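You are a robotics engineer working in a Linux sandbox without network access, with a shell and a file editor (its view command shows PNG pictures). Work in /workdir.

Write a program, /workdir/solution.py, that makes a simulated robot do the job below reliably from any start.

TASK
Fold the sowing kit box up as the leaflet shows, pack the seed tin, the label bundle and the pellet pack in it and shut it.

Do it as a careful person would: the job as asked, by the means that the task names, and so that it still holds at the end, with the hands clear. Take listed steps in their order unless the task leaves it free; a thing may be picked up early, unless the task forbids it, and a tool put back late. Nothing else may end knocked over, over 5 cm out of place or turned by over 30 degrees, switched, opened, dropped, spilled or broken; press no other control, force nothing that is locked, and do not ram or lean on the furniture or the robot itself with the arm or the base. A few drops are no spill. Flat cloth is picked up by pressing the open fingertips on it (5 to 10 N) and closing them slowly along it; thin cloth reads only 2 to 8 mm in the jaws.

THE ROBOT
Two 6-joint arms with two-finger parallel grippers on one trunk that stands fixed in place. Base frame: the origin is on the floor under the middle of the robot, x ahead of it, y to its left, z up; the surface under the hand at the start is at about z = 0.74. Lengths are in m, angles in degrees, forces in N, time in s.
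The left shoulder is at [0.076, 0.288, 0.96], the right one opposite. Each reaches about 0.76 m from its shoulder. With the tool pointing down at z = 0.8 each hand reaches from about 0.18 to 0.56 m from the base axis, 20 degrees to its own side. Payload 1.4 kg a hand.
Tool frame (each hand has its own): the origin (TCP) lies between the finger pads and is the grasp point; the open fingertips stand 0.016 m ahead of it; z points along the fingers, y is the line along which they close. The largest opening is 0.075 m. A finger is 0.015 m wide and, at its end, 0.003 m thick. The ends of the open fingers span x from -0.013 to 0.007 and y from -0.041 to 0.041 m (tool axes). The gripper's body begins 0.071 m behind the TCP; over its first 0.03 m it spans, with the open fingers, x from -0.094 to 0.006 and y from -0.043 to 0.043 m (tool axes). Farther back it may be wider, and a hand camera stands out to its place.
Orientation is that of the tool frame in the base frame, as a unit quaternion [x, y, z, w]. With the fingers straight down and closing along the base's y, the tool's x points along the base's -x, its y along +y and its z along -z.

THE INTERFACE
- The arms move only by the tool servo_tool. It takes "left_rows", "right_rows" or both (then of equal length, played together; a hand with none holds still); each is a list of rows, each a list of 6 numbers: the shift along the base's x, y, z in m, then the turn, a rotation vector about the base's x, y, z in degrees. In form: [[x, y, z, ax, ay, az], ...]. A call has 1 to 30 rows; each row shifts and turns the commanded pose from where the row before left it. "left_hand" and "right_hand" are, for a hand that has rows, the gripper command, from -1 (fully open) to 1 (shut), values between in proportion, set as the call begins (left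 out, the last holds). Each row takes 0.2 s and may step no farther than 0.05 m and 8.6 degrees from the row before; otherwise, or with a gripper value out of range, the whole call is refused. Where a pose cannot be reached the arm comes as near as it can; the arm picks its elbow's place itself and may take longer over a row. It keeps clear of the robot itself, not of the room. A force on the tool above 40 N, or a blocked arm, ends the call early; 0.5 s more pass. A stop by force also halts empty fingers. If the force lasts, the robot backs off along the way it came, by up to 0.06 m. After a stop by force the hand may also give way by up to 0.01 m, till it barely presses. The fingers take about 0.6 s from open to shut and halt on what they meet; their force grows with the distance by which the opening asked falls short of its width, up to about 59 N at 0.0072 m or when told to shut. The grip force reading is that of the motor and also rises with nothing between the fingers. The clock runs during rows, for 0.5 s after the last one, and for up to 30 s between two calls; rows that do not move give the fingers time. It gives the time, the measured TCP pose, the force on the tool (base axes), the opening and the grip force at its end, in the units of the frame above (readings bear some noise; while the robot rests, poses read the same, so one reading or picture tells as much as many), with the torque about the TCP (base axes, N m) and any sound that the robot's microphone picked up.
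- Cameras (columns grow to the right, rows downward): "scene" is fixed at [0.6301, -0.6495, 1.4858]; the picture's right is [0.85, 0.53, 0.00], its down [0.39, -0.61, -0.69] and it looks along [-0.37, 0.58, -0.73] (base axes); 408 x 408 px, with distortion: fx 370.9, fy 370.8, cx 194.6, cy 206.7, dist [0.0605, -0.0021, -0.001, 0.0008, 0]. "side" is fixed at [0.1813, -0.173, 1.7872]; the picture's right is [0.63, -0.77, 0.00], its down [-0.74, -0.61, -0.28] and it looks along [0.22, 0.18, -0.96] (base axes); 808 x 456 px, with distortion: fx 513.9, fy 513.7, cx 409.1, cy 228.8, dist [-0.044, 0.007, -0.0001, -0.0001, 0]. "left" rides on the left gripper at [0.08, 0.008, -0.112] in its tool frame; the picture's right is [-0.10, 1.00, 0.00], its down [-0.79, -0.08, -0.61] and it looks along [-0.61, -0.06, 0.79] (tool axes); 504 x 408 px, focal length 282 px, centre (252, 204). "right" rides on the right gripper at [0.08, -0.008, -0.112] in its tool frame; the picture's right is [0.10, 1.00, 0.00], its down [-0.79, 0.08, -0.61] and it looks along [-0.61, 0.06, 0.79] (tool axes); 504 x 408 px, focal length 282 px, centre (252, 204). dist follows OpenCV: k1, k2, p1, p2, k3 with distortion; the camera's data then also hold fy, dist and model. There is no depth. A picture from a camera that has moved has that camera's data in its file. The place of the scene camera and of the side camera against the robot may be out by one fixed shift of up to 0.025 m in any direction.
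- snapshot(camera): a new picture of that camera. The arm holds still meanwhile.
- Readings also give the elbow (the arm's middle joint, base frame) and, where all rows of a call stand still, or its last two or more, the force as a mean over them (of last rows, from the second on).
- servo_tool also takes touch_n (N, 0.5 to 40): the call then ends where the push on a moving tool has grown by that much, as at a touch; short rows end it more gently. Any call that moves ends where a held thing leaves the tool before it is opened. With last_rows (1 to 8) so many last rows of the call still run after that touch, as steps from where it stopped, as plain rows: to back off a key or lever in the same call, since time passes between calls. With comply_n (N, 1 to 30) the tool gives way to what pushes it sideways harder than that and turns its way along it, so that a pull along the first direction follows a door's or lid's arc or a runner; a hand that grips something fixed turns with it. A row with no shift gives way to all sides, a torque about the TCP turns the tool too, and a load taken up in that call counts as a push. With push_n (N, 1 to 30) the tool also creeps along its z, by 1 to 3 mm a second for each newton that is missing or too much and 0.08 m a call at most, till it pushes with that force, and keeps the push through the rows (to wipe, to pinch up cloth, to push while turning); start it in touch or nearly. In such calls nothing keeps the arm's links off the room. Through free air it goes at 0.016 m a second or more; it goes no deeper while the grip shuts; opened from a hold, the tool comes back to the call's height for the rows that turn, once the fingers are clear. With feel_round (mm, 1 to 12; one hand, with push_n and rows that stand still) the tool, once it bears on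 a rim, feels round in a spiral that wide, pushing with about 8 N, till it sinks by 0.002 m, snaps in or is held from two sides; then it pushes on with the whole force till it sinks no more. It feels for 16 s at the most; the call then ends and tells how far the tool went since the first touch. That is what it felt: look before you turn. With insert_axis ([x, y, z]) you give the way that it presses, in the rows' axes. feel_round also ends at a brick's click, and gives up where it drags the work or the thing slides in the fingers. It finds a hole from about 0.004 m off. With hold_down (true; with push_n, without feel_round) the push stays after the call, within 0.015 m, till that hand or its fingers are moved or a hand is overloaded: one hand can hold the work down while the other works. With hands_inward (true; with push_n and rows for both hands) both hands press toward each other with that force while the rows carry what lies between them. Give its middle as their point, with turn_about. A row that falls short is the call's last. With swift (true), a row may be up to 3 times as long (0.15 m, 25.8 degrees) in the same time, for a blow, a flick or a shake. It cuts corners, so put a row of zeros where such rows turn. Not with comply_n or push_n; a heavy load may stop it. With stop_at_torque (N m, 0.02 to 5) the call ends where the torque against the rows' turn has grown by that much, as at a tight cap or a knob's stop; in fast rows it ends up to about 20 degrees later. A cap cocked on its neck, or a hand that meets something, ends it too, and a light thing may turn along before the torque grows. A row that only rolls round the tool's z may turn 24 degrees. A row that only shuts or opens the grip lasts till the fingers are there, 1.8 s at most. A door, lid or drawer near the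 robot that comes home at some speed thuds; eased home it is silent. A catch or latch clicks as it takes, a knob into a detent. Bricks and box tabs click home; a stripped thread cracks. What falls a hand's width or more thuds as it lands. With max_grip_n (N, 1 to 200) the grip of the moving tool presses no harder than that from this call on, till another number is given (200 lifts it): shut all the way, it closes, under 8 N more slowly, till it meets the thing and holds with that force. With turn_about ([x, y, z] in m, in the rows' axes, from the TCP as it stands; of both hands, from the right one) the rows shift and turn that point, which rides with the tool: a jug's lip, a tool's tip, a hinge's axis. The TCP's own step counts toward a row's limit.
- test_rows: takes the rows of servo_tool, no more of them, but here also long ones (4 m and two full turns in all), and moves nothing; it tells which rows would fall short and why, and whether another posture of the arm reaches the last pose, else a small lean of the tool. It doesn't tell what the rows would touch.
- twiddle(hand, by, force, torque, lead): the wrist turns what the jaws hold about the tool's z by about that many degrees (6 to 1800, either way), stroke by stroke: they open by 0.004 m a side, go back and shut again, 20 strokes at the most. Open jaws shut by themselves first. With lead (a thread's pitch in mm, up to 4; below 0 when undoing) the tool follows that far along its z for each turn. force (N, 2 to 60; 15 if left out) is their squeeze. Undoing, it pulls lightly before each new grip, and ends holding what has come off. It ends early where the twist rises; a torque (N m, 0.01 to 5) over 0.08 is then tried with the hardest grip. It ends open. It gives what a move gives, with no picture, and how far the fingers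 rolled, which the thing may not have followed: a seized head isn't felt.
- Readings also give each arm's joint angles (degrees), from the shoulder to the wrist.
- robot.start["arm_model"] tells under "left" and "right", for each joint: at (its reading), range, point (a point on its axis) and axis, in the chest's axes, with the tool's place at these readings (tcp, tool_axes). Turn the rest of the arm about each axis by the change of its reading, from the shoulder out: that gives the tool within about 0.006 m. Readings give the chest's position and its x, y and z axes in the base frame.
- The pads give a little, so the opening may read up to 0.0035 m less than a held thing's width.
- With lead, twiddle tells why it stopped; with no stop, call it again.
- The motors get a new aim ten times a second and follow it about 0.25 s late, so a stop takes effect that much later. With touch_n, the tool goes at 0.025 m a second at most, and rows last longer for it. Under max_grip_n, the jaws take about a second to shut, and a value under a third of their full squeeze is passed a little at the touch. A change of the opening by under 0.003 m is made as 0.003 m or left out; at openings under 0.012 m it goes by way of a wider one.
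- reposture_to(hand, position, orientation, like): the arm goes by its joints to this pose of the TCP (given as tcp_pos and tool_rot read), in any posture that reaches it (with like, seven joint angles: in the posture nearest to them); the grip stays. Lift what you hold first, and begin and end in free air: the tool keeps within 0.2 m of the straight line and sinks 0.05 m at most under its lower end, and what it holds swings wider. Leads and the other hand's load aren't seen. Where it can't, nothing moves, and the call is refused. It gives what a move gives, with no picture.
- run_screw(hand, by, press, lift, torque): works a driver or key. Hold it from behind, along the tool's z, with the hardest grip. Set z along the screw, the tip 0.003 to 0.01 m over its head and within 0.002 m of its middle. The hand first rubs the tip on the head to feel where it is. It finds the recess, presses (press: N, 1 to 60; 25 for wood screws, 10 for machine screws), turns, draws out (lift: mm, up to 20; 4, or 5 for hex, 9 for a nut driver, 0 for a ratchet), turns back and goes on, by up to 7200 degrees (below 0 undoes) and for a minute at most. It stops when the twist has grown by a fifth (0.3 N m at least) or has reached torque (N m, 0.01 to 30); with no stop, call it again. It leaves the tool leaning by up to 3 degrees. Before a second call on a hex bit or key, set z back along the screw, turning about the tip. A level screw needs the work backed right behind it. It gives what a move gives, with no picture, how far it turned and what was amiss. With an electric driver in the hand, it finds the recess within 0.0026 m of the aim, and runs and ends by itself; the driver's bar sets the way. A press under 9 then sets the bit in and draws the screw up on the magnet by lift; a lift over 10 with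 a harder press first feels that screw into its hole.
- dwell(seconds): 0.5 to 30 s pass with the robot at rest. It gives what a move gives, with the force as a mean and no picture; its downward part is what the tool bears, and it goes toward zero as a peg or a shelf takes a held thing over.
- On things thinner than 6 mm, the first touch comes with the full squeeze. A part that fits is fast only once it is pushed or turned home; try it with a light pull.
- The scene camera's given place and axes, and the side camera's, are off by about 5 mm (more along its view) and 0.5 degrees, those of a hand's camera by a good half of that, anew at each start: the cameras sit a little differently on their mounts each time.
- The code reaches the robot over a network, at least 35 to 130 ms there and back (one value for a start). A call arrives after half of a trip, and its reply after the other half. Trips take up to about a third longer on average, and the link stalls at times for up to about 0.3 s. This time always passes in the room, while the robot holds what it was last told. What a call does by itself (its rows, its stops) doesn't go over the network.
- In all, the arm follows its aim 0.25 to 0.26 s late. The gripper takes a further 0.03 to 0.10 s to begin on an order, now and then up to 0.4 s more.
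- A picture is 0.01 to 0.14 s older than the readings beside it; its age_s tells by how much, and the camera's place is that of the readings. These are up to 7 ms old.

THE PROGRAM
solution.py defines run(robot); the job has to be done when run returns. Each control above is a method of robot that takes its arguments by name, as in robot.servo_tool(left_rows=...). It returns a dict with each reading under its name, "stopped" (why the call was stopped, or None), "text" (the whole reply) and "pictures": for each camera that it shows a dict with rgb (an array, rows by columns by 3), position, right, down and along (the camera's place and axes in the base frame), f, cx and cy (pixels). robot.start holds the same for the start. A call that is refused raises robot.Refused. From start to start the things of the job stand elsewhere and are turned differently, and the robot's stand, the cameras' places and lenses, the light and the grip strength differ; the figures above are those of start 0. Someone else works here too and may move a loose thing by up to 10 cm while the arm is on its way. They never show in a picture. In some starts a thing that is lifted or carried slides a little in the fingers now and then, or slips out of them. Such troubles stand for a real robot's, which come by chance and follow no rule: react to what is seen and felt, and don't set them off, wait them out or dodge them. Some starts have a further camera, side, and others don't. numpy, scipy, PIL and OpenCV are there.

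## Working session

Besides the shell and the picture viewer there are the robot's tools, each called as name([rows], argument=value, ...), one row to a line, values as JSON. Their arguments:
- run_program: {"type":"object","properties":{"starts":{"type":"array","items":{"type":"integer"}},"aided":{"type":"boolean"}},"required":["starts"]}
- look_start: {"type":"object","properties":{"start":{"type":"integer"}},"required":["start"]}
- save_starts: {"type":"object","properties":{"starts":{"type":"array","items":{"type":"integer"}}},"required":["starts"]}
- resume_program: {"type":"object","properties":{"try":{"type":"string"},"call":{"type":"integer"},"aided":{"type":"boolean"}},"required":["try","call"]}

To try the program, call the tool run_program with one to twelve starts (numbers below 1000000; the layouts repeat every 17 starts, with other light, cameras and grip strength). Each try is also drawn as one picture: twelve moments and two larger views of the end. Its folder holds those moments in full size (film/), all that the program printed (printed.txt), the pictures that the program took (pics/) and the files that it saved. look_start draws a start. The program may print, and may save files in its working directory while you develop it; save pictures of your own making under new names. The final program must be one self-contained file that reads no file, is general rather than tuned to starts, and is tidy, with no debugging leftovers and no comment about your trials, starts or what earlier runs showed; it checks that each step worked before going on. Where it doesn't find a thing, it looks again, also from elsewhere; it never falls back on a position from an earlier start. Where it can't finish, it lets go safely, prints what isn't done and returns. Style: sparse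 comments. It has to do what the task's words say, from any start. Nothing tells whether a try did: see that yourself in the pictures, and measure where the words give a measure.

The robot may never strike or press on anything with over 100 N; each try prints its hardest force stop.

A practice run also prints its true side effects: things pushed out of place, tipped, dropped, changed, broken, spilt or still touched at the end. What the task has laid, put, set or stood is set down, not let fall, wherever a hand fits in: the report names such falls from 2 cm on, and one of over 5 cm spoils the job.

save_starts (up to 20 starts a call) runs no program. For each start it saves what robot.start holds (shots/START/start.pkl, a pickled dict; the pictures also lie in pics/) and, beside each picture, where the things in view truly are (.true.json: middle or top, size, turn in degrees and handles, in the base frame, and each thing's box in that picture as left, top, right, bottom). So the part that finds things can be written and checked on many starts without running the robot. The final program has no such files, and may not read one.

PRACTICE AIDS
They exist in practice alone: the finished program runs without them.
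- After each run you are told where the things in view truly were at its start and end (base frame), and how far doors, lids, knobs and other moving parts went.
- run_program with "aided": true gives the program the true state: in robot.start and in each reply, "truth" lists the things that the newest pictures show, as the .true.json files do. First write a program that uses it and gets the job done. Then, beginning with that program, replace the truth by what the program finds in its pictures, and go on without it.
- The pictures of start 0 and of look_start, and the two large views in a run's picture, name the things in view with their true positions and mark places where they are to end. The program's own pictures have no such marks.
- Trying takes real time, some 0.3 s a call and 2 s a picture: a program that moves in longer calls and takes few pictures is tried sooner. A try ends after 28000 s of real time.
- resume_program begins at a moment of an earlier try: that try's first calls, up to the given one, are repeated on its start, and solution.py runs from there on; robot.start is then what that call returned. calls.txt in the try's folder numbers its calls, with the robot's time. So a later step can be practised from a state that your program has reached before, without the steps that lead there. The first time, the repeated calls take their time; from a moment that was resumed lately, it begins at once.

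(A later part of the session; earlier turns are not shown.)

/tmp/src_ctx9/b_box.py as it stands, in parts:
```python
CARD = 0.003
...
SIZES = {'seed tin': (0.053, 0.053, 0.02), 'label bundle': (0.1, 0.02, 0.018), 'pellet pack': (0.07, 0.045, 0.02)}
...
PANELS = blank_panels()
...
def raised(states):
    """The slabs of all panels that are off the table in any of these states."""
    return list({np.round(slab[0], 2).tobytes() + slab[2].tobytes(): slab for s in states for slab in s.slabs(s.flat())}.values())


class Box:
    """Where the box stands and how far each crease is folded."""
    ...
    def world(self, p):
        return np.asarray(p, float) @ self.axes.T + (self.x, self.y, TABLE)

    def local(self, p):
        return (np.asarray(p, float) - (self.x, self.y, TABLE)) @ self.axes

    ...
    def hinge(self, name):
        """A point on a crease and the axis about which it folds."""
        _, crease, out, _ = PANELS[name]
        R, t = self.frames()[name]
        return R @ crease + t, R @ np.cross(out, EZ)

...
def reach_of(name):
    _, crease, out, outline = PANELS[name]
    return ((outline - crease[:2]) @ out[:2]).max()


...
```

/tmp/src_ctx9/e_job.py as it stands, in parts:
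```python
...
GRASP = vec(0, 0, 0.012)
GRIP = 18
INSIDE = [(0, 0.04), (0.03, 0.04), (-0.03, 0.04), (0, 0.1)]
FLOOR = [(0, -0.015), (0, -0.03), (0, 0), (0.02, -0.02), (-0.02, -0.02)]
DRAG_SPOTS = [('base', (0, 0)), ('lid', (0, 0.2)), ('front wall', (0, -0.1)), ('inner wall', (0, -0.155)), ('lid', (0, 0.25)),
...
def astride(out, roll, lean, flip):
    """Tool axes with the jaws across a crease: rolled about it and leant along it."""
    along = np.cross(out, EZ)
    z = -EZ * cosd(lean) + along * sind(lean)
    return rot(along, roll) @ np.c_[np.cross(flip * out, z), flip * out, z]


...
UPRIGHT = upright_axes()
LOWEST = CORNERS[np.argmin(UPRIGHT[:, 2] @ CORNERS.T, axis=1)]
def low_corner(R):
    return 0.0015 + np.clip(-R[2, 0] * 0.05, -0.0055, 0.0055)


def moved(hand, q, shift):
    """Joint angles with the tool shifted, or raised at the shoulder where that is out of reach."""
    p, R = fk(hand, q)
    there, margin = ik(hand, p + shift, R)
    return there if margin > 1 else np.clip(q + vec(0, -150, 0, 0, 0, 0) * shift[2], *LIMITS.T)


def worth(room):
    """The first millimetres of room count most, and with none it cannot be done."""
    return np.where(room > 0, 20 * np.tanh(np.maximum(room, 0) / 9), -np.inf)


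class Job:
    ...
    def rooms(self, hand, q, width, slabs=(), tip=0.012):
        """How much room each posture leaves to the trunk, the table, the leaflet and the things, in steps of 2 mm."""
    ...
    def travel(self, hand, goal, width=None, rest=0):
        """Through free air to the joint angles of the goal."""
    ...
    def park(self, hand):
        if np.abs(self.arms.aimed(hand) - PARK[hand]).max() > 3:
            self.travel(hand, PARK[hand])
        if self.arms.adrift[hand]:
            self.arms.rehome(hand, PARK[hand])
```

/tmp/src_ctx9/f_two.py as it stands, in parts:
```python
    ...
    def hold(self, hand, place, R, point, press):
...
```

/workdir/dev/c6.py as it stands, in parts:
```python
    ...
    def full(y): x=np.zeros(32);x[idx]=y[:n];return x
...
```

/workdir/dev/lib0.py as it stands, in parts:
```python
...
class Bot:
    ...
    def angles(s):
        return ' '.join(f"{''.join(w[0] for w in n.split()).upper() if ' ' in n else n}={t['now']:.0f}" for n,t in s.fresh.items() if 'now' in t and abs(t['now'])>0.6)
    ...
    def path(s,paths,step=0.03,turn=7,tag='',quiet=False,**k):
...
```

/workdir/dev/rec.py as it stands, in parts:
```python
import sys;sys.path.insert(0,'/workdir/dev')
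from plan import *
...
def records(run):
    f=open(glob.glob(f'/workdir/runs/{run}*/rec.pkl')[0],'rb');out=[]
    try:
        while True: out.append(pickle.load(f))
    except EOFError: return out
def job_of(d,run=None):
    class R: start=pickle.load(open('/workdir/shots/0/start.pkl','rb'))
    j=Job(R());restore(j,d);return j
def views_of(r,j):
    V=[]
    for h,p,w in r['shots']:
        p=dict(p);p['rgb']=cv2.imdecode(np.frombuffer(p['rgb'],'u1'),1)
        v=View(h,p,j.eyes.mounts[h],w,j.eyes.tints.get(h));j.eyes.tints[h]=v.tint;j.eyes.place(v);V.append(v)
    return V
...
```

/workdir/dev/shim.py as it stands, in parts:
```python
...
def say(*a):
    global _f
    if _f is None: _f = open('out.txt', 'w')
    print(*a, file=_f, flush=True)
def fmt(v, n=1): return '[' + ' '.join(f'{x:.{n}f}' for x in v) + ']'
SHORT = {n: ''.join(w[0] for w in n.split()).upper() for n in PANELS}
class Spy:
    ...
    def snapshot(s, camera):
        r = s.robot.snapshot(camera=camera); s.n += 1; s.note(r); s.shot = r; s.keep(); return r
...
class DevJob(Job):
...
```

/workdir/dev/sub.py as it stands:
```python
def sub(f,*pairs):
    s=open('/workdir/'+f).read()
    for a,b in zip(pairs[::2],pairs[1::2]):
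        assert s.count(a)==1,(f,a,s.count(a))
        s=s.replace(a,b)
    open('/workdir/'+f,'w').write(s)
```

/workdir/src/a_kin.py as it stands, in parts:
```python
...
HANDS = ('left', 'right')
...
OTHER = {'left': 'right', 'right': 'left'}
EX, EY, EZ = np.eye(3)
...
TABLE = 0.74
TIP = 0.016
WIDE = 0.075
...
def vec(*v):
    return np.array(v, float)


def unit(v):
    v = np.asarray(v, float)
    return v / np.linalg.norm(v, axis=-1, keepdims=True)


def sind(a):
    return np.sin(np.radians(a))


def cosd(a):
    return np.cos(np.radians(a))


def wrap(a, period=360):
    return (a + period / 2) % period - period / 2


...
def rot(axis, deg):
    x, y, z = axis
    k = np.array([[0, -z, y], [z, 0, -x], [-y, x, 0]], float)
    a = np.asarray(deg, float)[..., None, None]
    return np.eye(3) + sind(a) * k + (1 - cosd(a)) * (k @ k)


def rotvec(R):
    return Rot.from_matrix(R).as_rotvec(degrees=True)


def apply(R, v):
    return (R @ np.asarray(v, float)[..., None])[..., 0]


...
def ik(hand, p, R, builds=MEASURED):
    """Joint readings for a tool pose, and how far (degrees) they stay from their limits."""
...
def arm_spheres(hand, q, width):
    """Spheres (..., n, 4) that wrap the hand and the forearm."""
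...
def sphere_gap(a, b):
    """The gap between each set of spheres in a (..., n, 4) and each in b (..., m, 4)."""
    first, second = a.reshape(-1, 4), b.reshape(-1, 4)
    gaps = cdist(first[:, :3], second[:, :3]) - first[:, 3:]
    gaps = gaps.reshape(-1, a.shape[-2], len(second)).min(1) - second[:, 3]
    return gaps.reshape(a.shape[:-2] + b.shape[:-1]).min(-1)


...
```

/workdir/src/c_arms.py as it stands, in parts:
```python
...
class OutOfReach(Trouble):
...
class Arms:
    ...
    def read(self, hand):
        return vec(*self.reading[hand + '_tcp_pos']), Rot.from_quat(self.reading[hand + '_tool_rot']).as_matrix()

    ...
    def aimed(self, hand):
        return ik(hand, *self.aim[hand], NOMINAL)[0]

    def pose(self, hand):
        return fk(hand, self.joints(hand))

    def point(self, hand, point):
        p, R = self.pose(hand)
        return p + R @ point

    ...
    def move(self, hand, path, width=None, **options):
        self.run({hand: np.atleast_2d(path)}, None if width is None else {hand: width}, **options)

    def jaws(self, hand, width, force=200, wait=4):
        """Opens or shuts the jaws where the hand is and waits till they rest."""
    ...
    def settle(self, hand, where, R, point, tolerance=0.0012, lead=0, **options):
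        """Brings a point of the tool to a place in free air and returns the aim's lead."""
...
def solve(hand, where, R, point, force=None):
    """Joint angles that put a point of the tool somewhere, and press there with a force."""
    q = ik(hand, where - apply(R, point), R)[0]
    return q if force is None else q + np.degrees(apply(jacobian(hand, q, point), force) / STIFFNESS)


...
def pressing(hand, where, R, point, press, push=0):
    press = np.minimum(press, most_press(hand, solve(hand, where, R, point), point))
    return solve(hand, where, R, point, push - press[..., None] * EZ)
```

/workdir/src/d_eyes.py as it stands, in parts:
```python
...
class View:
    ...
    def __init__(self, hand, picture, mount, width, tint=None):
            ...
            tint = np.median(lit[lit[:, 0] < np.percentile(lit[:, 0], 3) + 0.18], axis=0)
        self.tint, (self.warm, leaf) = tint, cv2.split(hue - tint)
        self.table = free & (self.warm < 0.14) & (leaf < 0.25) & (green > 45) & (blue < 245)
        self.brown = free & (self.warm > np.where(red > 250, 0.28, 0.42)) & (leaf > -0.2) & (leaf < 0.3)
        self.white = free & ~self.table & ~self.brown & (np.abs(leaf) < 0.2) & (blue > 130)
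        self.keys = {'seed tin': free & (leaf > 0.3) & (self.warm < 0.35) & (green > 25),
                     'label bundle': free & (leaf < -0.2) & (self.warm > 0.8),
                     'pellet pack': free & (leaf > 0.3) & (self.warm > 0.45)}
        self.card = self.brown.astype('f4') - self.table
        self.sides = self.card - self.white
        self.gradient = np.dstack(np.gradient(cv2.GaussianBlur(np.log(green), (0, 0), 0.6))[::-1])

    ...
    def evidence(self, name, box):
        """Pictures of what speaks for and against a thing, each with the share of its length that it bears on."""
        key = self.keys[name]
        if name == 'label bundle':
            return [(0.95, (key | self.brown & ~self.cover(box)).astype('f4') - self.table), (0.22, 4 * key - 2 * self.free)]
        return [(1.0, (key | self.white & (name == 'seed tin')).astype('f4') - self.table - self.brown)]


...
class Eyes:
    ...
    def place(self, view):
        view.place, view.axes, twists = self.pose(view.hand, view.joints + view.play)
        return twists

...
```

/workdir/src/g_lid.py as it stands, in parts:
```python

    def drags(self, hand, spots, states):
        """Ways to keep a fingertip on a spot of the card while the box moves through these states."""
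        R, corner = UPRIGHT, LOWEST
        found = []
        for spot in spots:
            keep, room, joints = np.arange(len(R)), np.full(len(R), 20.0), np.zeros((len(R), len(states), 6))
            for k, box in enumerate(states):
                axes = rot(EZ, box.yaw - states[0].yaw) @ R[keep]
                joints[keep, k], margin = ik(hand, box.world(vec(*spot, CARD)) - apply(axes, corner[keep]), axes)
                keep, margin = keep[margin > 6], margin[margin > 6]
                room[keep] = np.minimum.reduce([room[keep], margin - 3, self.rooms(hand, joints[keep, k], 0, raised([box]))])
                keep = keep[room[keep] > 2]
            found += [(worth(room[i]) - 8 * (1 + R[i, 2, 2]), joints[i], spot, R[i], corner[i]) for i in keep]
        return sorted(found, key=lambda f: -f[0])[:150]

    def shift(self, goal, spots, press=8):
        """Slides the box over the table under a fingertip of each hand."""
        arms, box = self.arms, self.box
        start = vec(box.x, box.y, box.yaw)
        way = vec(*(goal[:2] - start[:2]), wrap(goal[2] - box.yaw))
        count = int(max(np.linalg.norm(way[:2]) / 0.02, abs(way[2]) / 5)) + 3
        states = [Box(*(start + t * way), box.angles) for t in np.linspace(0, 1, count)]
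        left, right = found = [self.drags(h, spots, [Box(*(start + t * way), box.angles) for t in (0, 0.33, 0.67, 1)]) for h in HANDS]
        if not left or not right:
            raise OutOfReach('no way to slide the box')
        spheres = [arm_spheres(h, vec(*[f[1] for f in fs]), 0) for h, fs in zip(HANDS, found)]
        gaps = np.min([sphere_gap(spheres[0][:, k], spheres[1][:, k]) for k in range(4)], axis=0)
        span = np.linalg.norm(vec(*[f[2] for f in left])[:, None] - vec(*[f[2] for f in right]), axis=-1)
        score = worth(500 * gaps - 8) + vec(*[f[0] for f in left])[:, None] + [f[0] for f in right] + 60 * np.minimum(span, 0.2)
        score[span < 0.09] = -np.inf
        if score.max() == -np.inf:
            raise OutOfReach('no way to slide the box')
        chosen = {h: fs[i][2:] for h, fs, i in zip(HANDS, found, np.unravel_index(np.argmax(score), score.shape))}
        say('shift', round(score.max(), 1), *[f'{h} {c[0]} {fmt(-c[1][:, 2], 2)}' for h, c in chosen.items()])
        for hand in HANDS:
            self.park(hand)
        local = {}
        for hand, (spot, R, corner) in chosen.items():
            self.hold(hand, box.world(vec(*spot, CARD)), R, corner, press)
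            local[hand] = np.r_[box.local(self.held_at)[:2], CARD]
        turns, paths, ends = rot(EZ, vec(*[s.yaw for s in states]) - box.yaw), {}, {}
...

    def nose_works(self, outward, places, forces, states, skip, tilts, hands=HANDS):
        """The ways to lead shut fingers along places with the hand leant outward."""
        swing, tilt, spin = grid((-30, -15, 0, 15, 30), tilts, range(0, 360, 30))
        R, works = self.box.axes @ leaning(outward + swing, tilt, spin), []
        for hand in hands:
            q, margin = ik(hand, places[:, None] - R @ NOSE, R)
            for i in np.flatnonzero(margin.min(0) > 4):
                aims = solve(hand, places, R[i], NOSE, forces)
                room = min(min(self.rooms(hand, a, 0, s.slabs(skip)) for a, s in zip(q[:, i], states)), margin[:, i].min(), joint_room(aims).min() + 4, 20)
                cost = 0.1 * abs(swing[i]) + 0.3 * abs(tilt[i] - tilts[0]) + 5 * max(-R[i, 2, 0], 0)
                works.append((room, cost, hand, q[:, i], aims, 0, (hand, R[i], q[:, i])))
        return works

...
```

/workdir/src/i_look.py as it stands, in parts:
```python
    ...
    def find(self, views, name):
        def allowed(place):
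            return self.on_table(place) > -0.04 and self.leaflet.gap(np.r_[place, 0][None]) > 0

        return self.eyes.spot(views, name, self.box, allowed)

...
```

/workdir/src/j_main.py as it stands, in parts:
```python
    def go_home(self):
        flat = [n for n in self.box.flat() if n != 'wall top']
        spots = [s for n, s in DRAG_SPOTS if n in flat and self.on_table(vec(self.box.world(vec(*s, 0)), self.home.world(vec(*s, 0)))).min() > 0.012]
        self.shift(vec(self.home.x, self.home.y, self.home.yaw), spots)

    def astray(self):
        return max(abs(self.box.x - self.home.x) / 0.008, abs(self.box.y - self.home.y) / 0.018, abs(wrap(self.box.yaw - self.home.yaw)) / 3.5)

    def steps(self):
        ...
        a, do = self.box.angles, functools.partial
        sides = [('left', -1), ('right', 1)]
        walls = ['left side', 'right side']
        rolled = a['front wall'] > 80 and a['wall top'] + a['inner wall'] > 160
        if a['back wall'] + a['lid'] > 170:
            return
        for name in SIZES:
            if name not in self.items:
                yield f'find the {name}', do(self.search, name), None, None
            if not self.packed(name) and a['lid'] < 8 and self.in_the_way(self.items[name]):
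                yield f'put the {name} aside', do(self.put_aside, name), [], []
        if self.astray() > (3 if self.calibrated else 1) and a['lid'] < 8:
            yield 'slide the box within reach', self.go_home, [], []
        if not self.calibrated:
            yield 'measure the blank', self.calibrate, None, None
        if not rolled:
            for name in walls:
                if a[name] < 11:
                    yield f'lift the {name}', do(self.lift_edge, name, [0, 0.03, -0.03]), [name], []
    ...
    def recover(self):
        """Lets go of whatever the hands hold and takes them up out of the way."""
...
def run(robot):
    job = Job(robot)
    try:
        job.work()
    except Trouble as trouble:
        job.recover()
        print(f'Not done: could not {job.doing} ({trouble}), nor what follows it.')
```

View /workdir/pics/m.png

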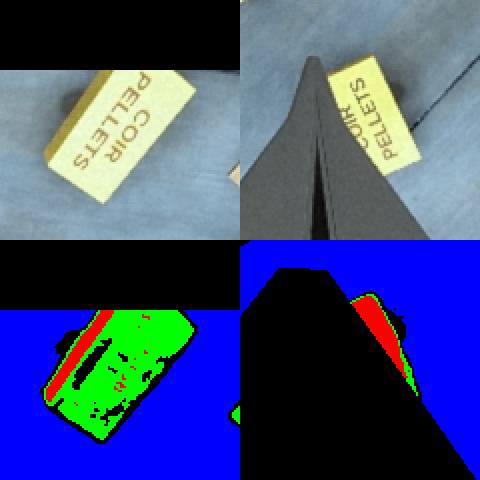

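```bash
cd /workdir && python - <<'P'
import sys;sys.path.insert(0,'dev')
from sub import sub
s=open('src/g_lid.py').read()
a=s.index('    def drags(');b=s.index('    def nose_works(')
s=s[:a]+'''    def drags(self, hand, spots, states):
        """Ways to lead a fingertip along with a spot of the card while the box moves through these states."""
        R, corner = UPRIGHT, LOWEST
        found = []
        for spot in spots:
            keep, room, joints = np.arange(len(R)), np.full(len(R), 20.0), np.zeros((len(R), len(states), 6))
            places = vec(*[box.world(vec(*spot, CARD)) for box in states])
            places += SLIP * (places - places.mean(0))
            for k, box in enumerate(states):
                axes = rot(EZ, box.yaw - states[0].yaw) @ R[keep]
                joints[keep, k], margin = ik(hand, places[k] - apply(axes, corner[keep]), axes)
                keep, margin = keep[margin > 6], margin[margin > 6]
                room[keep] = np.minimum.reduce([room[keep], margin - 3, self.rooms(hand, joints[keep, k], 0, raised([box]))])
                keep = keep[room[keep] > 2]
            found += [(worth(room[i]) - 8 * (1 + R[i, 2, 2]), joints[i], places, R[i], corner[i]) for i in keep]
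        return sorted(found, key=lambda f: -f[0])[:150]

    def shift(self, goal, spots, press=8):
        """Slides the box toward a pose under a fingertip of each hand. The fingertips slip a little on the way."""
        arms, box = self.arms, self.box
        way = vec(goal.x - box.x, goal.y - box.y, wrap(goal.yaw - box.yaw))
        way /= np.ceil((np.linalg.norm(way[:2]) + 0.002 * abs(way[2])) / 0.13 + 1e-6)
        states = [Box(*(vec(box.x, box.y, box.yaw) + t * way), box.angles) for t in np.linspace(0, 1, 4)]
        left, right = found = [self.drags(h, spots, states) for h in HANDS]
        if not left or not right:
            raise OutOfReach('no way to slide the box')
        spheres = [arm_spheres(h, vec(*[f[1] for f in fs]), 0) for h, fs in zip(HANDS, found)]
        gaps = np.min([sphere_gap(spheres[0][:, k], spheres[1][:, k]) for k in range(4)], axis=0)
        span = cdist([f[2][0] for f in left], [f[2][0] for f in right])
        score = worth(500 * gaps - 8) + vec(*[f[0] for f in left])[:, None] + [f[0] for f in right] + 60 * np.minimum(span, 0.2)
        score[span < 0.09] = -np.inf
        if score.max() == -np.inf:
            raise OutOfReach('no way to slide the box')
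        chosen = {h: fs[i][2:] for h, fs, i in zip(HANDS, found, np.unravel_index(np.argmax(score), score.shape))}
        say('shift', round(score.max(), 1), fmt(way * (1e3, 1e3, 1), 0), *[f'{h} {fmt(box.local(c[0][0]) * 1e3, 0)} {fmt(-c[1][:, 2], 2)}' for h, c in chosen.items()])
        for hand in HANDS:
            self.park(hand)
        turns, paths, ends = rot(EZ, np.linspace(0, way[2], 4)), {}, {}
        for hand, (places, R, corner) in chosen.items():
            self.hold(hand, places[0], R, corner, press)
            places = places + (self.held_at - places[0]) * (1, 1, 0)
            heading = unit(np.gradient(places, axis=0) + 1e-9)
            paths[hand] = solve(hand, places, turns @ R, corner, press * (0.35 * heading - EZ))
            ends[hand] = places[-1] + 0.002 * heading[-1]
        arms.run(paths, step=0.013)
        for _ in range(3):
            short = {h: (ends[h] - arms.point(h, corner)) * (1, 1, 0) for h, (_, _, corner) in chosen.items()}
            if max(map(np.linalg.norm, short.values())) < 0.004:
                break
            arms.run({h: [moved(h, arms.aimed(h), short[h])] for h in HANDS})
        self.box, self.holder = states[-1], None
        places = {h: np.r_[arms.point(h, corner)[:2], TABLE + CARD] for h, (_, _, corner) in chosen.items()}
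        arms.run({h: [solve(h, places[h] + z * EZ, turns[-1] @ R, corner) for z in (0, 0.02, 0.07)] for h, (_, R, corner) in chosen.items()}, step=0.02)

'''+s[b:]
open('src/g_lid.py','w').write(s)
sub('src/e_job.py',"GRIP = 18\n","GRIP = 18\nSLIP = 0.26\n")
sub('src/j_main.py',"self.shift(vec(self.home.x, self.home.y, self.home.yaw), spots)","self.shift(self.home, spots)",
"""                yield f'find the {name}', do(self.search, name), None, None
""","""                yield f'find the {name}', do(self.search, name), None, None
        for name in SIZES:
""")
sub('src/d_eyes.py',
"""        self.card = self.brown""","""        self.glare = free & ~self.table & (green > 238)
        self.card = self.brown""",
"""        return [(1.0, (key | self.white & (name == 'seed tin')).astype('f4') - self.table - self.brown)]""",
"""        pale = self.white if name == 'seed tin' else 0.5 * self.glare
        return [(1.0, np.maximum(key, pale).astype('f4') - self.table - (self.brown & ~self.glare))]""")
P
python - <<'P'
import sys;sys.path.insert(0,'/workdir/dev')
from rec import *
for s in (0,4,8,13,16):
  for r in records(f'061_start{s}'):
    if r['kind'] in('survey','hover'):
        j=job_of(r['after']);V=views_of(r,j);o=''
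        for n in SIZES if r['kind']=='survey' else [r['name']]:
            i=j.find(V,n);t=r['truth'][n];o+=f' {n[-4:]}'+(fmt(((i.place[:2]-t['centre'][:2])@rot(EZ,t['yaw'])[:2,:2])*1e3,0)+('' if i.round else f"{wrap(i.yaw-t['yaw'],180):.0f}") if i else ' None')
        print(s,r['kind'],o)
P
```

```text
0 survey   tin[-1 -1] ndle[13 -1]1 pack[0 2]-1
0 hover  ndle[15 -1]2
4 survey   tin[-3 -3] ndle[4 -1]1 pack[2 3]0
4 hover  ndle[-0 -1]-0
4 hover  pack[0 3]0
8 survey   tin[1 1] ndle[8 -0]0 pack None
8 hover   tin[-0 -3]
8 hover  ndle[14 -1]0
13 survey   tin[1 -1] ndle[6 2]-1 pack[1 -2]-0
13 hover   tin[4 0]
16 survey   tin[-1 3] ndle[5 -1]-1 pack[4 -3]-1
16 hover   tin[-1 4]
16 hover  ndle[5 -1]-2
16 hover  pack[4 -2]-0
```

```bash
cd /workdir && cat > dev/t13.py <<'P'
def trial(job,name,hand,flip,lean,spot,inset=0.009,grip=16,rate=2.6,press=19,bite=0.003,peak=27,share=0.75):
    spy=job.spy;arms=job.arms;self=job
    T=spy.box();job.box=box=T;a0=T.angles[name]
    _, crease, out, _ = PANELS[name];L=reach_of(name)
    width, span = min(L + inset + 0.009,WIDE), L * cosd(a0) + inset
    def pad(R, flip, opening, share=1.0): return vec(low_corner(R), -flip * (opening / 2 + 0.001) * (2 * share - 1), TIP)
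    def line(a): return np.degrees(np.arctan2(L*sind(a)-bite,L*cosd(a)+inset))
    place = box.world(crease + spot * np.cross(out, EZ) - inset * out + CARD / 2 * EZ)
    ground=L*sind(a0)+CARD-bite<0.001
    first=-2.6 if ground else line(a0)
    axis=box.hinge(name)[1];R = box.axes @ astride(out, first, lean, flip);top=line(peak)-first
    def at(place, roll, opening, press, share=1.0):
        axes, point = rot(axis, roll) @ R, pad(R, flip, opening, share)
        return pressing(hand, place + axes @ (point - pad(R, flip, opening)), axes, point, press)
    def anchor(): return arms.point(hand, pad(R, flip, arms.width(hand)))
    def tell():
        b=spy.box();Rm=arms.pose(hand)[1]
        return f'pin{(b.local(anchor())-crease)@out*1e3:.1f} roll{rotvec(Rm@R.T)@axis:.1f} w{arms.width(hand)*1e3:.1f} g{arms.reading[hand+"_grip_force"]:.0f} a{b.angles[name]:.1f} f{-arms.reading[hand+"_force"][2]:.0f}'
    try:
        self.park(OTHER[hand])
        self.travel(hand, at(place + 0.03 * EZ, 0, width, 0), width)
        lead = arms.settle(hand, place + 0.008 * EZ, R, pad(R, flip, width))
        arms.move(hand, at(place + lead, 0, width, 2), step=0.004)
        arms.move(hand, at(np.r_[anchor()[:2], place[2]], 0, width, press, 0.6 if ground else 1), step=0.012)
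        arms.move(hand, at(anchor(), 0, span, press, share if ground else 1), 0, step=0.002, max_grip_n=16 if ground else grip)
        held = arms.jaws(hand, 0, grip, wait=2);o=tell()
        place, rolls = anchor(), np.linspace(0, top, int(top/rate)+2)
        arms.move(hand, [at(place, a, held - 0.002 * a / top, press) for a in rolls[1:]],turn=8.5)
        ok=arms.width(hand)>0.03 and spy.box().angles[name]>15;o+=' -> '+tell()
        if ok: arms.move(hand, [at(place, a, held, press) for a in (top/2,0)],turn=8.5)
        arms.move(hand, at(anchor(), 0, width, 3), width, step=0.003, max_grip_n=200)
        arms.move(hand, [at(anchor() + h * EZ, 0, width, 0) for h in (0.006,0.03)])
    except Trouble as e: ok=False;o=str(e)[:60];job.recover()
    say('T',SHORT[name],hand[0],f'i{inset*1e3:.0f} g{grip} r{rate} p{press} b{bite*1e3:.0f}','OK  ' if ok else 'FAIL',o)
    job.box=spy.box()
    if job.astray()>2: job.go_home();spy.snapshot('side')
def run(robot):
    job=DevJob(robot);job.spy.verbose=False;job.spy.snapshot('side')
    for name,hand,flip,lean,spot in (('right side','right',-1,-20,0.03),('left side','left',-1,-10,-0.03)):
        for grip,inset,rate in itertools.product((7,11,16,24),(0.009,0.003,0.016),(2.6,8)):
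            trial(job,name,hand,flip,lean,spot,inset,grip,rate)
P
./mk dev/t13.py 0 061_start0 99; head -3 /tmp/dry/out.txt
```

```text
Traceback (most recent call last):
  File "/workdir/dev/dry.py", line 67, in <module>
    G={'__name__':'sol','MOCK':True};exec(compile(src,'solution.py','exec'),G);m=Mock();G['run'](m);print('dry ok, calls',m.n)
                                                                                        ~~~~~~~~^^^
  File "solution.py", line 2111, in run
    job=DevJob(robot);job.spy.verbose=False;job.spy.snapshot('side')
                                            ~~~~~~~~~~~~~~~~^^^^^^^^
  File "solution.py", line 2001, in snapshot
    r = s.robot.snapshot(camera=camera); s.n += 1; s.note(r); s.shot = r; s.keep(); return r
  File "/workdir/dev/dry.py", line 44, in snapshot
    m.n+=1;j=m.job;h=camera;p,R=np.array(m.r[h+'_tcp_pos']),Rot.from_quat(m.r[h+'_tool_rot']).as_matrix();mp,mR=j.eyes.mounts[h]
                                         ~~~^^^^^^^^^^^^^^
KeyError: 'side_tcp_pos'
head: cannot open '/tmp/dry/out.txt' for reading: No such file or directory
```

```bash
cd /workdir && sed -i "s/;job.spy.snapshot('side')//; s/;spy.snapshot('side')//" dev/t13.py && ./mk dev/t13.py 0 061_start0 99; head -3 /tmp/dry/out.txt
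```

```text
dry ok, calls 505
T RS r i9 g7 r2.6 p19 b3 FAIL pin47.3 roll3.2 w3.0 g10 a0.1 f-18 -> pin45.1 roll22.3 w3.0 g10 a0.1 f-12
T RS r i9 g7 r8 p19 b3 FAIL pin47.3 roll3.2 w3.0 g10 a0.1 f-18 -> pin45.1 roll22.3 w3.0 g10 a0.1 f-12
T RS r i3 g7 r2.6 p19 b3 FAIL pin48.4 roll2.8 w3.0 g10 a0.1 f-18 -> pin46.3 roll24.7 w3.0 g10 a0.1 f-11
```

resume_program(try="061_start0", call=99, aided=true)

```text
start 0: the program ran to its end; ended at 1235 s after 662 calls; force stops 3, the hardest at 40 N; side effects: none; picture: runs/062_start0/film.png
truly, at the start (base frame, m): sowing kit box middle [0.406, 0.093, 0.741], turned 16.0 degrees; seed tin middle [0.613, -0.158, 0.75], turned 118.0 degrees; sowing kit box inside top [0.406, 0.094, 0.743], turned 16.0 degrees; label bundle middle [0.431, -0.2, 0.749], turned -17.0 degrees; pellet pack middle [0.342, -0.332, 0.75], turned -178.0 degrees; sowing kit box left side middle [0.305, 0.063, 0.741], turned to -0.0 degrees (shut 90.0, open 0.0); sowing kit box left back ear middle [0.277, 0.159, 0.741], turned to 0.0 degrees (shut 90.0, open 0.0); sowing kit box left front ear middle [0.334, -0.036, 0.741], turned to -0.0 degrees (shut 90.0, open 0.0); sowing kit box back wall middle [0.378, 0.189, 0.741], turned to -0.0 degrees (shut 90.0, open 0.0); sowing kit box front wall middle [0.435, -0.004, 0.741], turned to -0.0 degrees (shut 90.0, open 0.0); sowing kit box wall top middle [0.442, -0.03, 0.741], turned to -0.0 degrees (shut 90.0, open 0.0); sowing kit box inner wall middle [0.45, -0.056, 0.741], turned to 0.0 degrees (shut 90.0, open 0.0); sowing kit box right side middle [0.508, 0.122, 0.741], turned to -0.0 degrees (shut 90.0, open 0.0); sowing kit box left lid wing middle [0.258, 0.257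, 0.741], turned to 0.0 degrees (shut 90.0, open 0.0); sowing kit box lid middle [0.351, 0.281, 0.741], turned to 0.0 degrees (shut 90.0, open 0.0); sowing kit box right back ear middle [0.479, 0.218, 0.741], turned to 0.0 degrees (shut 90.0, open 0.0)
truly, at the end (base frame, m): sowing kit box middle [0.372, -0.042, 0.741], turned -2.0 degrees; seed tin middle [0.613, -0.158, 0.75], turned 118.0 degrees; sowing kit box inside top [0.372, -0.041, 0.743], turned -2.0 degrees; label bundle middle [0.467, -0.276, 0.749], turned -1.0 degrees; pellet pack middle [0.342, -0.332, 0.75], turned -178.0 degrees; sowing kit box left side middle [0.267, -0.039, 0.745], turned to 8.2 degrees (shut 90.0, open 0.0); sowing kit box left front ear middle [0.264, -0.141, 0.745], turned to 0.1 degrees (shut 90.0, open 0.0); sowing kit box left back ear middle [0.27, 0.061, 0.745], turned to 0.3 degrees (shut 90.0, open 0.0); sowing kit box front wall middle [0.369, -0.143, 0.742], turned to 0.6 degrees (shut 90.0, open 0.0); sowing kit box wall top middle [0.368, -0.17, 0.742], turned to -0.2 degrees (shut 90.0, open 0.0); sowing kit box inner wall middle [0.367, -0.197, 0.742], turned to 0.0 degrees (shut 90.0, open 0.0); sowing kit box back wall middle [0.375, 0.058, 0.742], turned to 0.1 degrees (shut 90.0, open 0.0); sowing kit box right side middle [0.478, -0.046, 0.745], turned to 8.6 degrees (shut 90.0, open 0.0); sowing kit box left lid wing middle [0.283, 0.16, 0.742], turned to 0.4 degrees (shut 90.0, open 0.0); sowing kit box right front ear middle [0.474, -0.148, 0.745], turned to -0.1 degrees (shut 90.0, open 0.0); sowing kit box lid middle [0.379, 0.154, 0.742], turned to -0.1 degrees (shut 90.0, open 0.0)
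truly, parts that move: sowing kit box left side turns from 90 (shut) to 0 (open) degrees: -0 at the start, -0 to 26.8 on the way, 8.2 at the end; sowing kit box left back ear turns from 90 (shut) to 0 (open) degrees: 0 at the start, 0 to 0.6 on the way, 0.3 at the end; sowing kit box left front ear turns from 90 (shut) to 0 (open) degrees: -0 at the start, -0 to 0.4 on the way, 0.1 at the end; sowing kit box back wall turns from 90 (shut) to 0 (open) degrees: -0 at the start, -0.1 to 0.6 on the way, 0.1 at the end; sowing kit box front wall turns from 90 (shut) to 0 (open) degrees: -0 at the start, -0 to 0.7 on the way, 0.6 at the end; sowing kit box wall top turns from 90 (shut) to 0 (open) degrees: -0 at the start, -0.2 to -0 on the way, -0.2 at the end; sowing kit box inner wall turns from 90 (shut) to 0 (open) degrees: 0 at the start, -0.1 to 0.1 on the way, 0 at the end; sowing kit box right side turns from 90 (shut) to 0 (open) degrees: -0 at the start, -0 to 28.4 on the way, 8.6 at the end
```

```bash
cd /workdir && ./o | grep -E '^T' | cut -c3-150
```

```text
RS r i9 g7 r2.6 p19 b3 FAIL pin-6.9 roll1.4 w54.8 g4 a0.8 f-19 -> pin-2.3 roll21.9 w34.4 g0 a0.1 f-15
RS r i9 g7 r8 p19 b3 FAIL pin-10.0 roll0.9 w57.7 g10 a0.0 f-19 -> pin-9.7 roll21.2 w32.2 g0 a1.5 f-16
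RS r i3 g7 r2.6 p19 b3 OK   pin-4.6 roll0.7 w53.3 g4 a2.3 f-19 -> pin0.1 roll24.3 w45.9 g7 a26.3 f-14
RS r i3 g7 r8 p19 b3 OK   pin-5.8 roll0.1 w53.3 g8 a7.0 f-19 -> pin-2.8 roll19.7 w49.2 g5 a25.8 f-14
RS r i16 g7 r2.6 p19 b3 FAIL stopped in row 3 (right hand): the force on the tool passed 
RS r i16 g7 r8 p19 b3 OK   pin-17.7 roll0.3 w65.9 g7 a8.6 f-21 -> pin-14.5 roll14.3 w59.6 g7 a25.7 f-17
RS r i9 g11 r2.6 p19 b3 FAIL pin-11.3 roll0.1 w59.9 g11 a8.0 f-21 -> pin-6.8 roll16.1 w37.7 g0 a9.3 f-18
RS r i9 g11 r8 p19 b3 FAIL pin-10.3 roll-0.4 w57.3 g12 a10.0 f-21 -> pin-1.3 roll13.5 w23.3 g0 a9.6 f-18
RS r i3 g11 r2.6 p19 b3 OK   pin-5.2 roll-0.3 w52.9 g8 a10.7 f-22 -> pin-1.1 roll15.9 w47.4 g7 a26.9 f-20
RS r i3 g11 r8 p19 b3 FAIL pin-5.1 roll-0.3 w53.3 g11 a10.5 f-22 -> pin0.8 roll16.0 w38.9 g0 a9.7 f-17
RS r i16 g11 r2.6 p19 b3 OK   pin-18.3 roll-0.3 w65.9 g10 a10.9 f-21 -> pin-17.3 roll12.3 w62.5 g7 a28.4 f-19
RS r i16 g11 r8 p19 b3 OK   pin-17.9 roll0.0 w66.2 g7 a11.7 f-22 -> pin-15.6 roll11.8 w60.7 g8 a27.2 f-19
RS r i9 g16 r2.6 p19 b3 OK   pin-11.7 roll-0.4 w59.6 g11 a11.8 f-20 -> pin-2.2 roll13.3 w48.8 g0 a15.2 f-13
RS r i9 g16 r8 p19 b3 OK   pin-11.1 roll-0.3 w59.9 g12 a8.8 f-20 -> pin-2.1 roll16.0 w48.1 g2 a22.3 f-16
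RS r i3 g16 r2.6 p19 b3 OK   pin-4.3 roll-0.5 w52.9 g10 a9.2 f-21 -> pin2.6 roll17.5 w44.0 g12 a25.5 f-16
RS r i3 g16 r8 p19 b3 FAIL pin-4.8 roll-0.4 w53.6 g11 a8.5 f-19 -> pin-0.2 roll16.8 w27.8 g0 a10.3 f-13
RS r i16 g16 r2.6 p19 b3 FAIL pin-16.5 roll-0.1 w65.1 g13 a11.1 f-20 -> pin1.8 roll12.7 w34.8 g0 a10.8 f-15
RS r i16 g16 r8 p19 b3 FAIL stopped in row 3 (right hand): the force on the tool passed 
RS r i9 g24 r2.6 p19 b3 OK   pin5.5 roll1.8 w41.1 g19 a11.8 f-19 -> pin4.5 roll14.5 w41.1 g19 a24.6 f-19
RS r i9 g24 r8 p19 b3 OK   pin6.7 roll1.9 w40.3 g20 a10.8 f-20 -> pin5.5 roll15.9 w39.6 g20 a25.1 f-17
RS r i3 g24 r2.6 p19 b3 OK   pin7.1 roll1.8 w40.0 g20 a10.5 f-20 -> pin5.5 roll18.0 w40.0 g23 a26.6 f-20
RS r i3 g24 r8 p19 b3 OK   pin6.6 roll1.4 w41.1 g20 a10.6 f-20 -> pin5.6 roll18.1 w40.3 g20 a27.4 f-19
RS r i16 g24 r2.6 p19 b3 OK   pin5.9 roll2.1 w41.1 g19 a11.5 f-19 -> pin4.5 roll13.9 w41.1 g19 a23.2 f-19
RS r i16 g24 r8 p19 b3 OK   pin6.2 roll2.1 w41.4 g21 a11.7 f-20 -> pin4.9 roll13.8 w41.4 g20 a23.3 f-19
LS l i9 g7 r2.6 p19 b3 FAIL stopped in row 2 (left hand): the force on the tool passed i
LS l i9 g7 r8 p19 b3 FAIL pin-4.8 roll0.7 w54.0 g8 a0.6 f-22 -> pin-4.0 roll21.4 w39.2 g0 a4.3 f-20
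LS l i3 g7 r2.6 p19 b3 OK   pin3.7 roll-0.0 w45.9 g10 a5.0 f-22 -> pin0.7 roll20.4 w45.5 g7 a25.4 f-22
LS l i3 g7 r8 p19 b3 OK   pin4.6 roll0.1 w44.8 g7 a6.3 f-21 -> pin2.0 roll19.3 w44.4 g6 a25.5 f-22
LS l i16 g7 r2.6 p19 b3 OK   pin-8.2 roll0.1 w57.7 g9 a6.4 f-22 -> pin-8.6 roll15.3 w54.8 g10 a25.0 f-21
LS l i16 g7 r8 p19 b3 OK   pin-10.5 roll-0.5 w60.3 g10 a7.9 f-21 -> pin-10.3 roll13.5 w56.6 g10 a25.8 f-21
LS l i9 g11 r2.6 p19 b3 OK   pin-4.6 roll0.1 w53.3 g12 a10.0 f-22 -> pin-1.3 roll14.5 w47.4 g9 a24.2 f-20
LS l i9 g11 r8 p19 b3 OK   pin-4.2 roll-0.4 w53.3 g12 a9.4 f-20 -> pin-5.7 roll13.9 w52.5 g7 a26.1 f-21
LS l i3 g11 r2.6 p19 b3 OK   pin0.9 roll-0.2 w47.7 g11 a10.4 f-20 -> pin-1.2 roll15.1 w47.4 g7 a26.7 f-20
LS l i3 g11 r8 p19 b3 OK   pin0.3 roll-0.1 w47.7 g12 a10.9 f-20 -> pin-1.4 roll14.7 w47.0 g8 a26.8 f-20
LS l i16 g11 r2.6 p19 b3 OK   pin-11.2 roll-0.2 w59.9 g12 a11.8 f-21 -> pin-10.4 roll10.9 w56.6 g10 a25.8 f-20
LS l i16 g11 r8 p19 b3 OK   pin-10.9 roll-0.3 w59.9 g11 a11.8 f-21 -> pin-8.1 roll11.4 w54.4 g10 a25.0 f-20
LS l i9 g16 r2.6 p19 b3 OK   pin-5.0 roll-0.3 w54.0 g13 a11.9 f-22 -> pin-5.6 roll11.7 w52.2 g10 a26.0 f-22
LS l i9 g16 r8 p19 b3 OK   pin-4.2 roll-0.2 w52.5 g11 a12.2 f-22 -> pin-4.8 roll11.8 w51.1 g10 a26.0 f-20
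LS l i3 g16 r2.6 p19 b3 OK   pin2.0 roll-0.1 w47.0 g11 a11.9 f-21 -> pin1.6 roll13.8 w44.8 g15 a26.0 f-21
LS l i3 g16 r8 p19 b3 OK   pin2.2 roll-0.2 w47.7 g12 a8.3 f-22 -> pin1.7 roll17.4 w44.8 g13 a25.9 f-21
LS l i16 g16 r2.6 p19 b3 OK   pin-10.9 roll-0.0 w60.7 g12 a8.2 f-21 -> pin-9.1 roll13.8 w55.9 g10 a25.3 f-21
LS l i16 g16 r8 p19 b3 OK   pin-9.9 roll-0.2 w59.9 g12 a9.5 f-20 -> pin-11.6 roll12.2 w58.1 g10 a25.6 f-21
LS l i9 g24 r2.6 p19 b3 OK   pin4.1 roll0.9 w44.0 g20 a11.0 f-21 -> pin1.8 roll13.3 w44.0 g20 a23.5 f-21
LS l i9 g24 r8 p19 b3 OK   pin4.7 roll0.5 w44.0 g21 a9.4 f-21 -> pin3.0 roll15.0 w44.0 g21 a24.1 f-20
LS l i3 g24 r2.6 p19 b3 OK   pin5.8 roll0.3 w42.5 g23 a9.2 f-22 -> pin3.4 roll17.4 w42.2 g20 a26.3 f-20
LS l i3 g24 r8 p19 b3 OK   pin5.5 roll0.4 w43.3 g21 a8.9 f-21 -> pin3.2 roll17.2 w42.9 g21 a25.6 f-21
LS l i16 g24 r2.6 p19 b3 OK   pin4.6 roll1.6 w43.7 g22 a10.1 f-21 -> pin3.0 roll14.0 w43.3 g22 a22.6 f-21
LS l i16 g24 r8 p19 b3 OK   pin4.5 roll1.4 w44.0 g22 a10.2 f-21 -> pin2.2 roll13.9 w44.0 g22 a22.7 f-20
```

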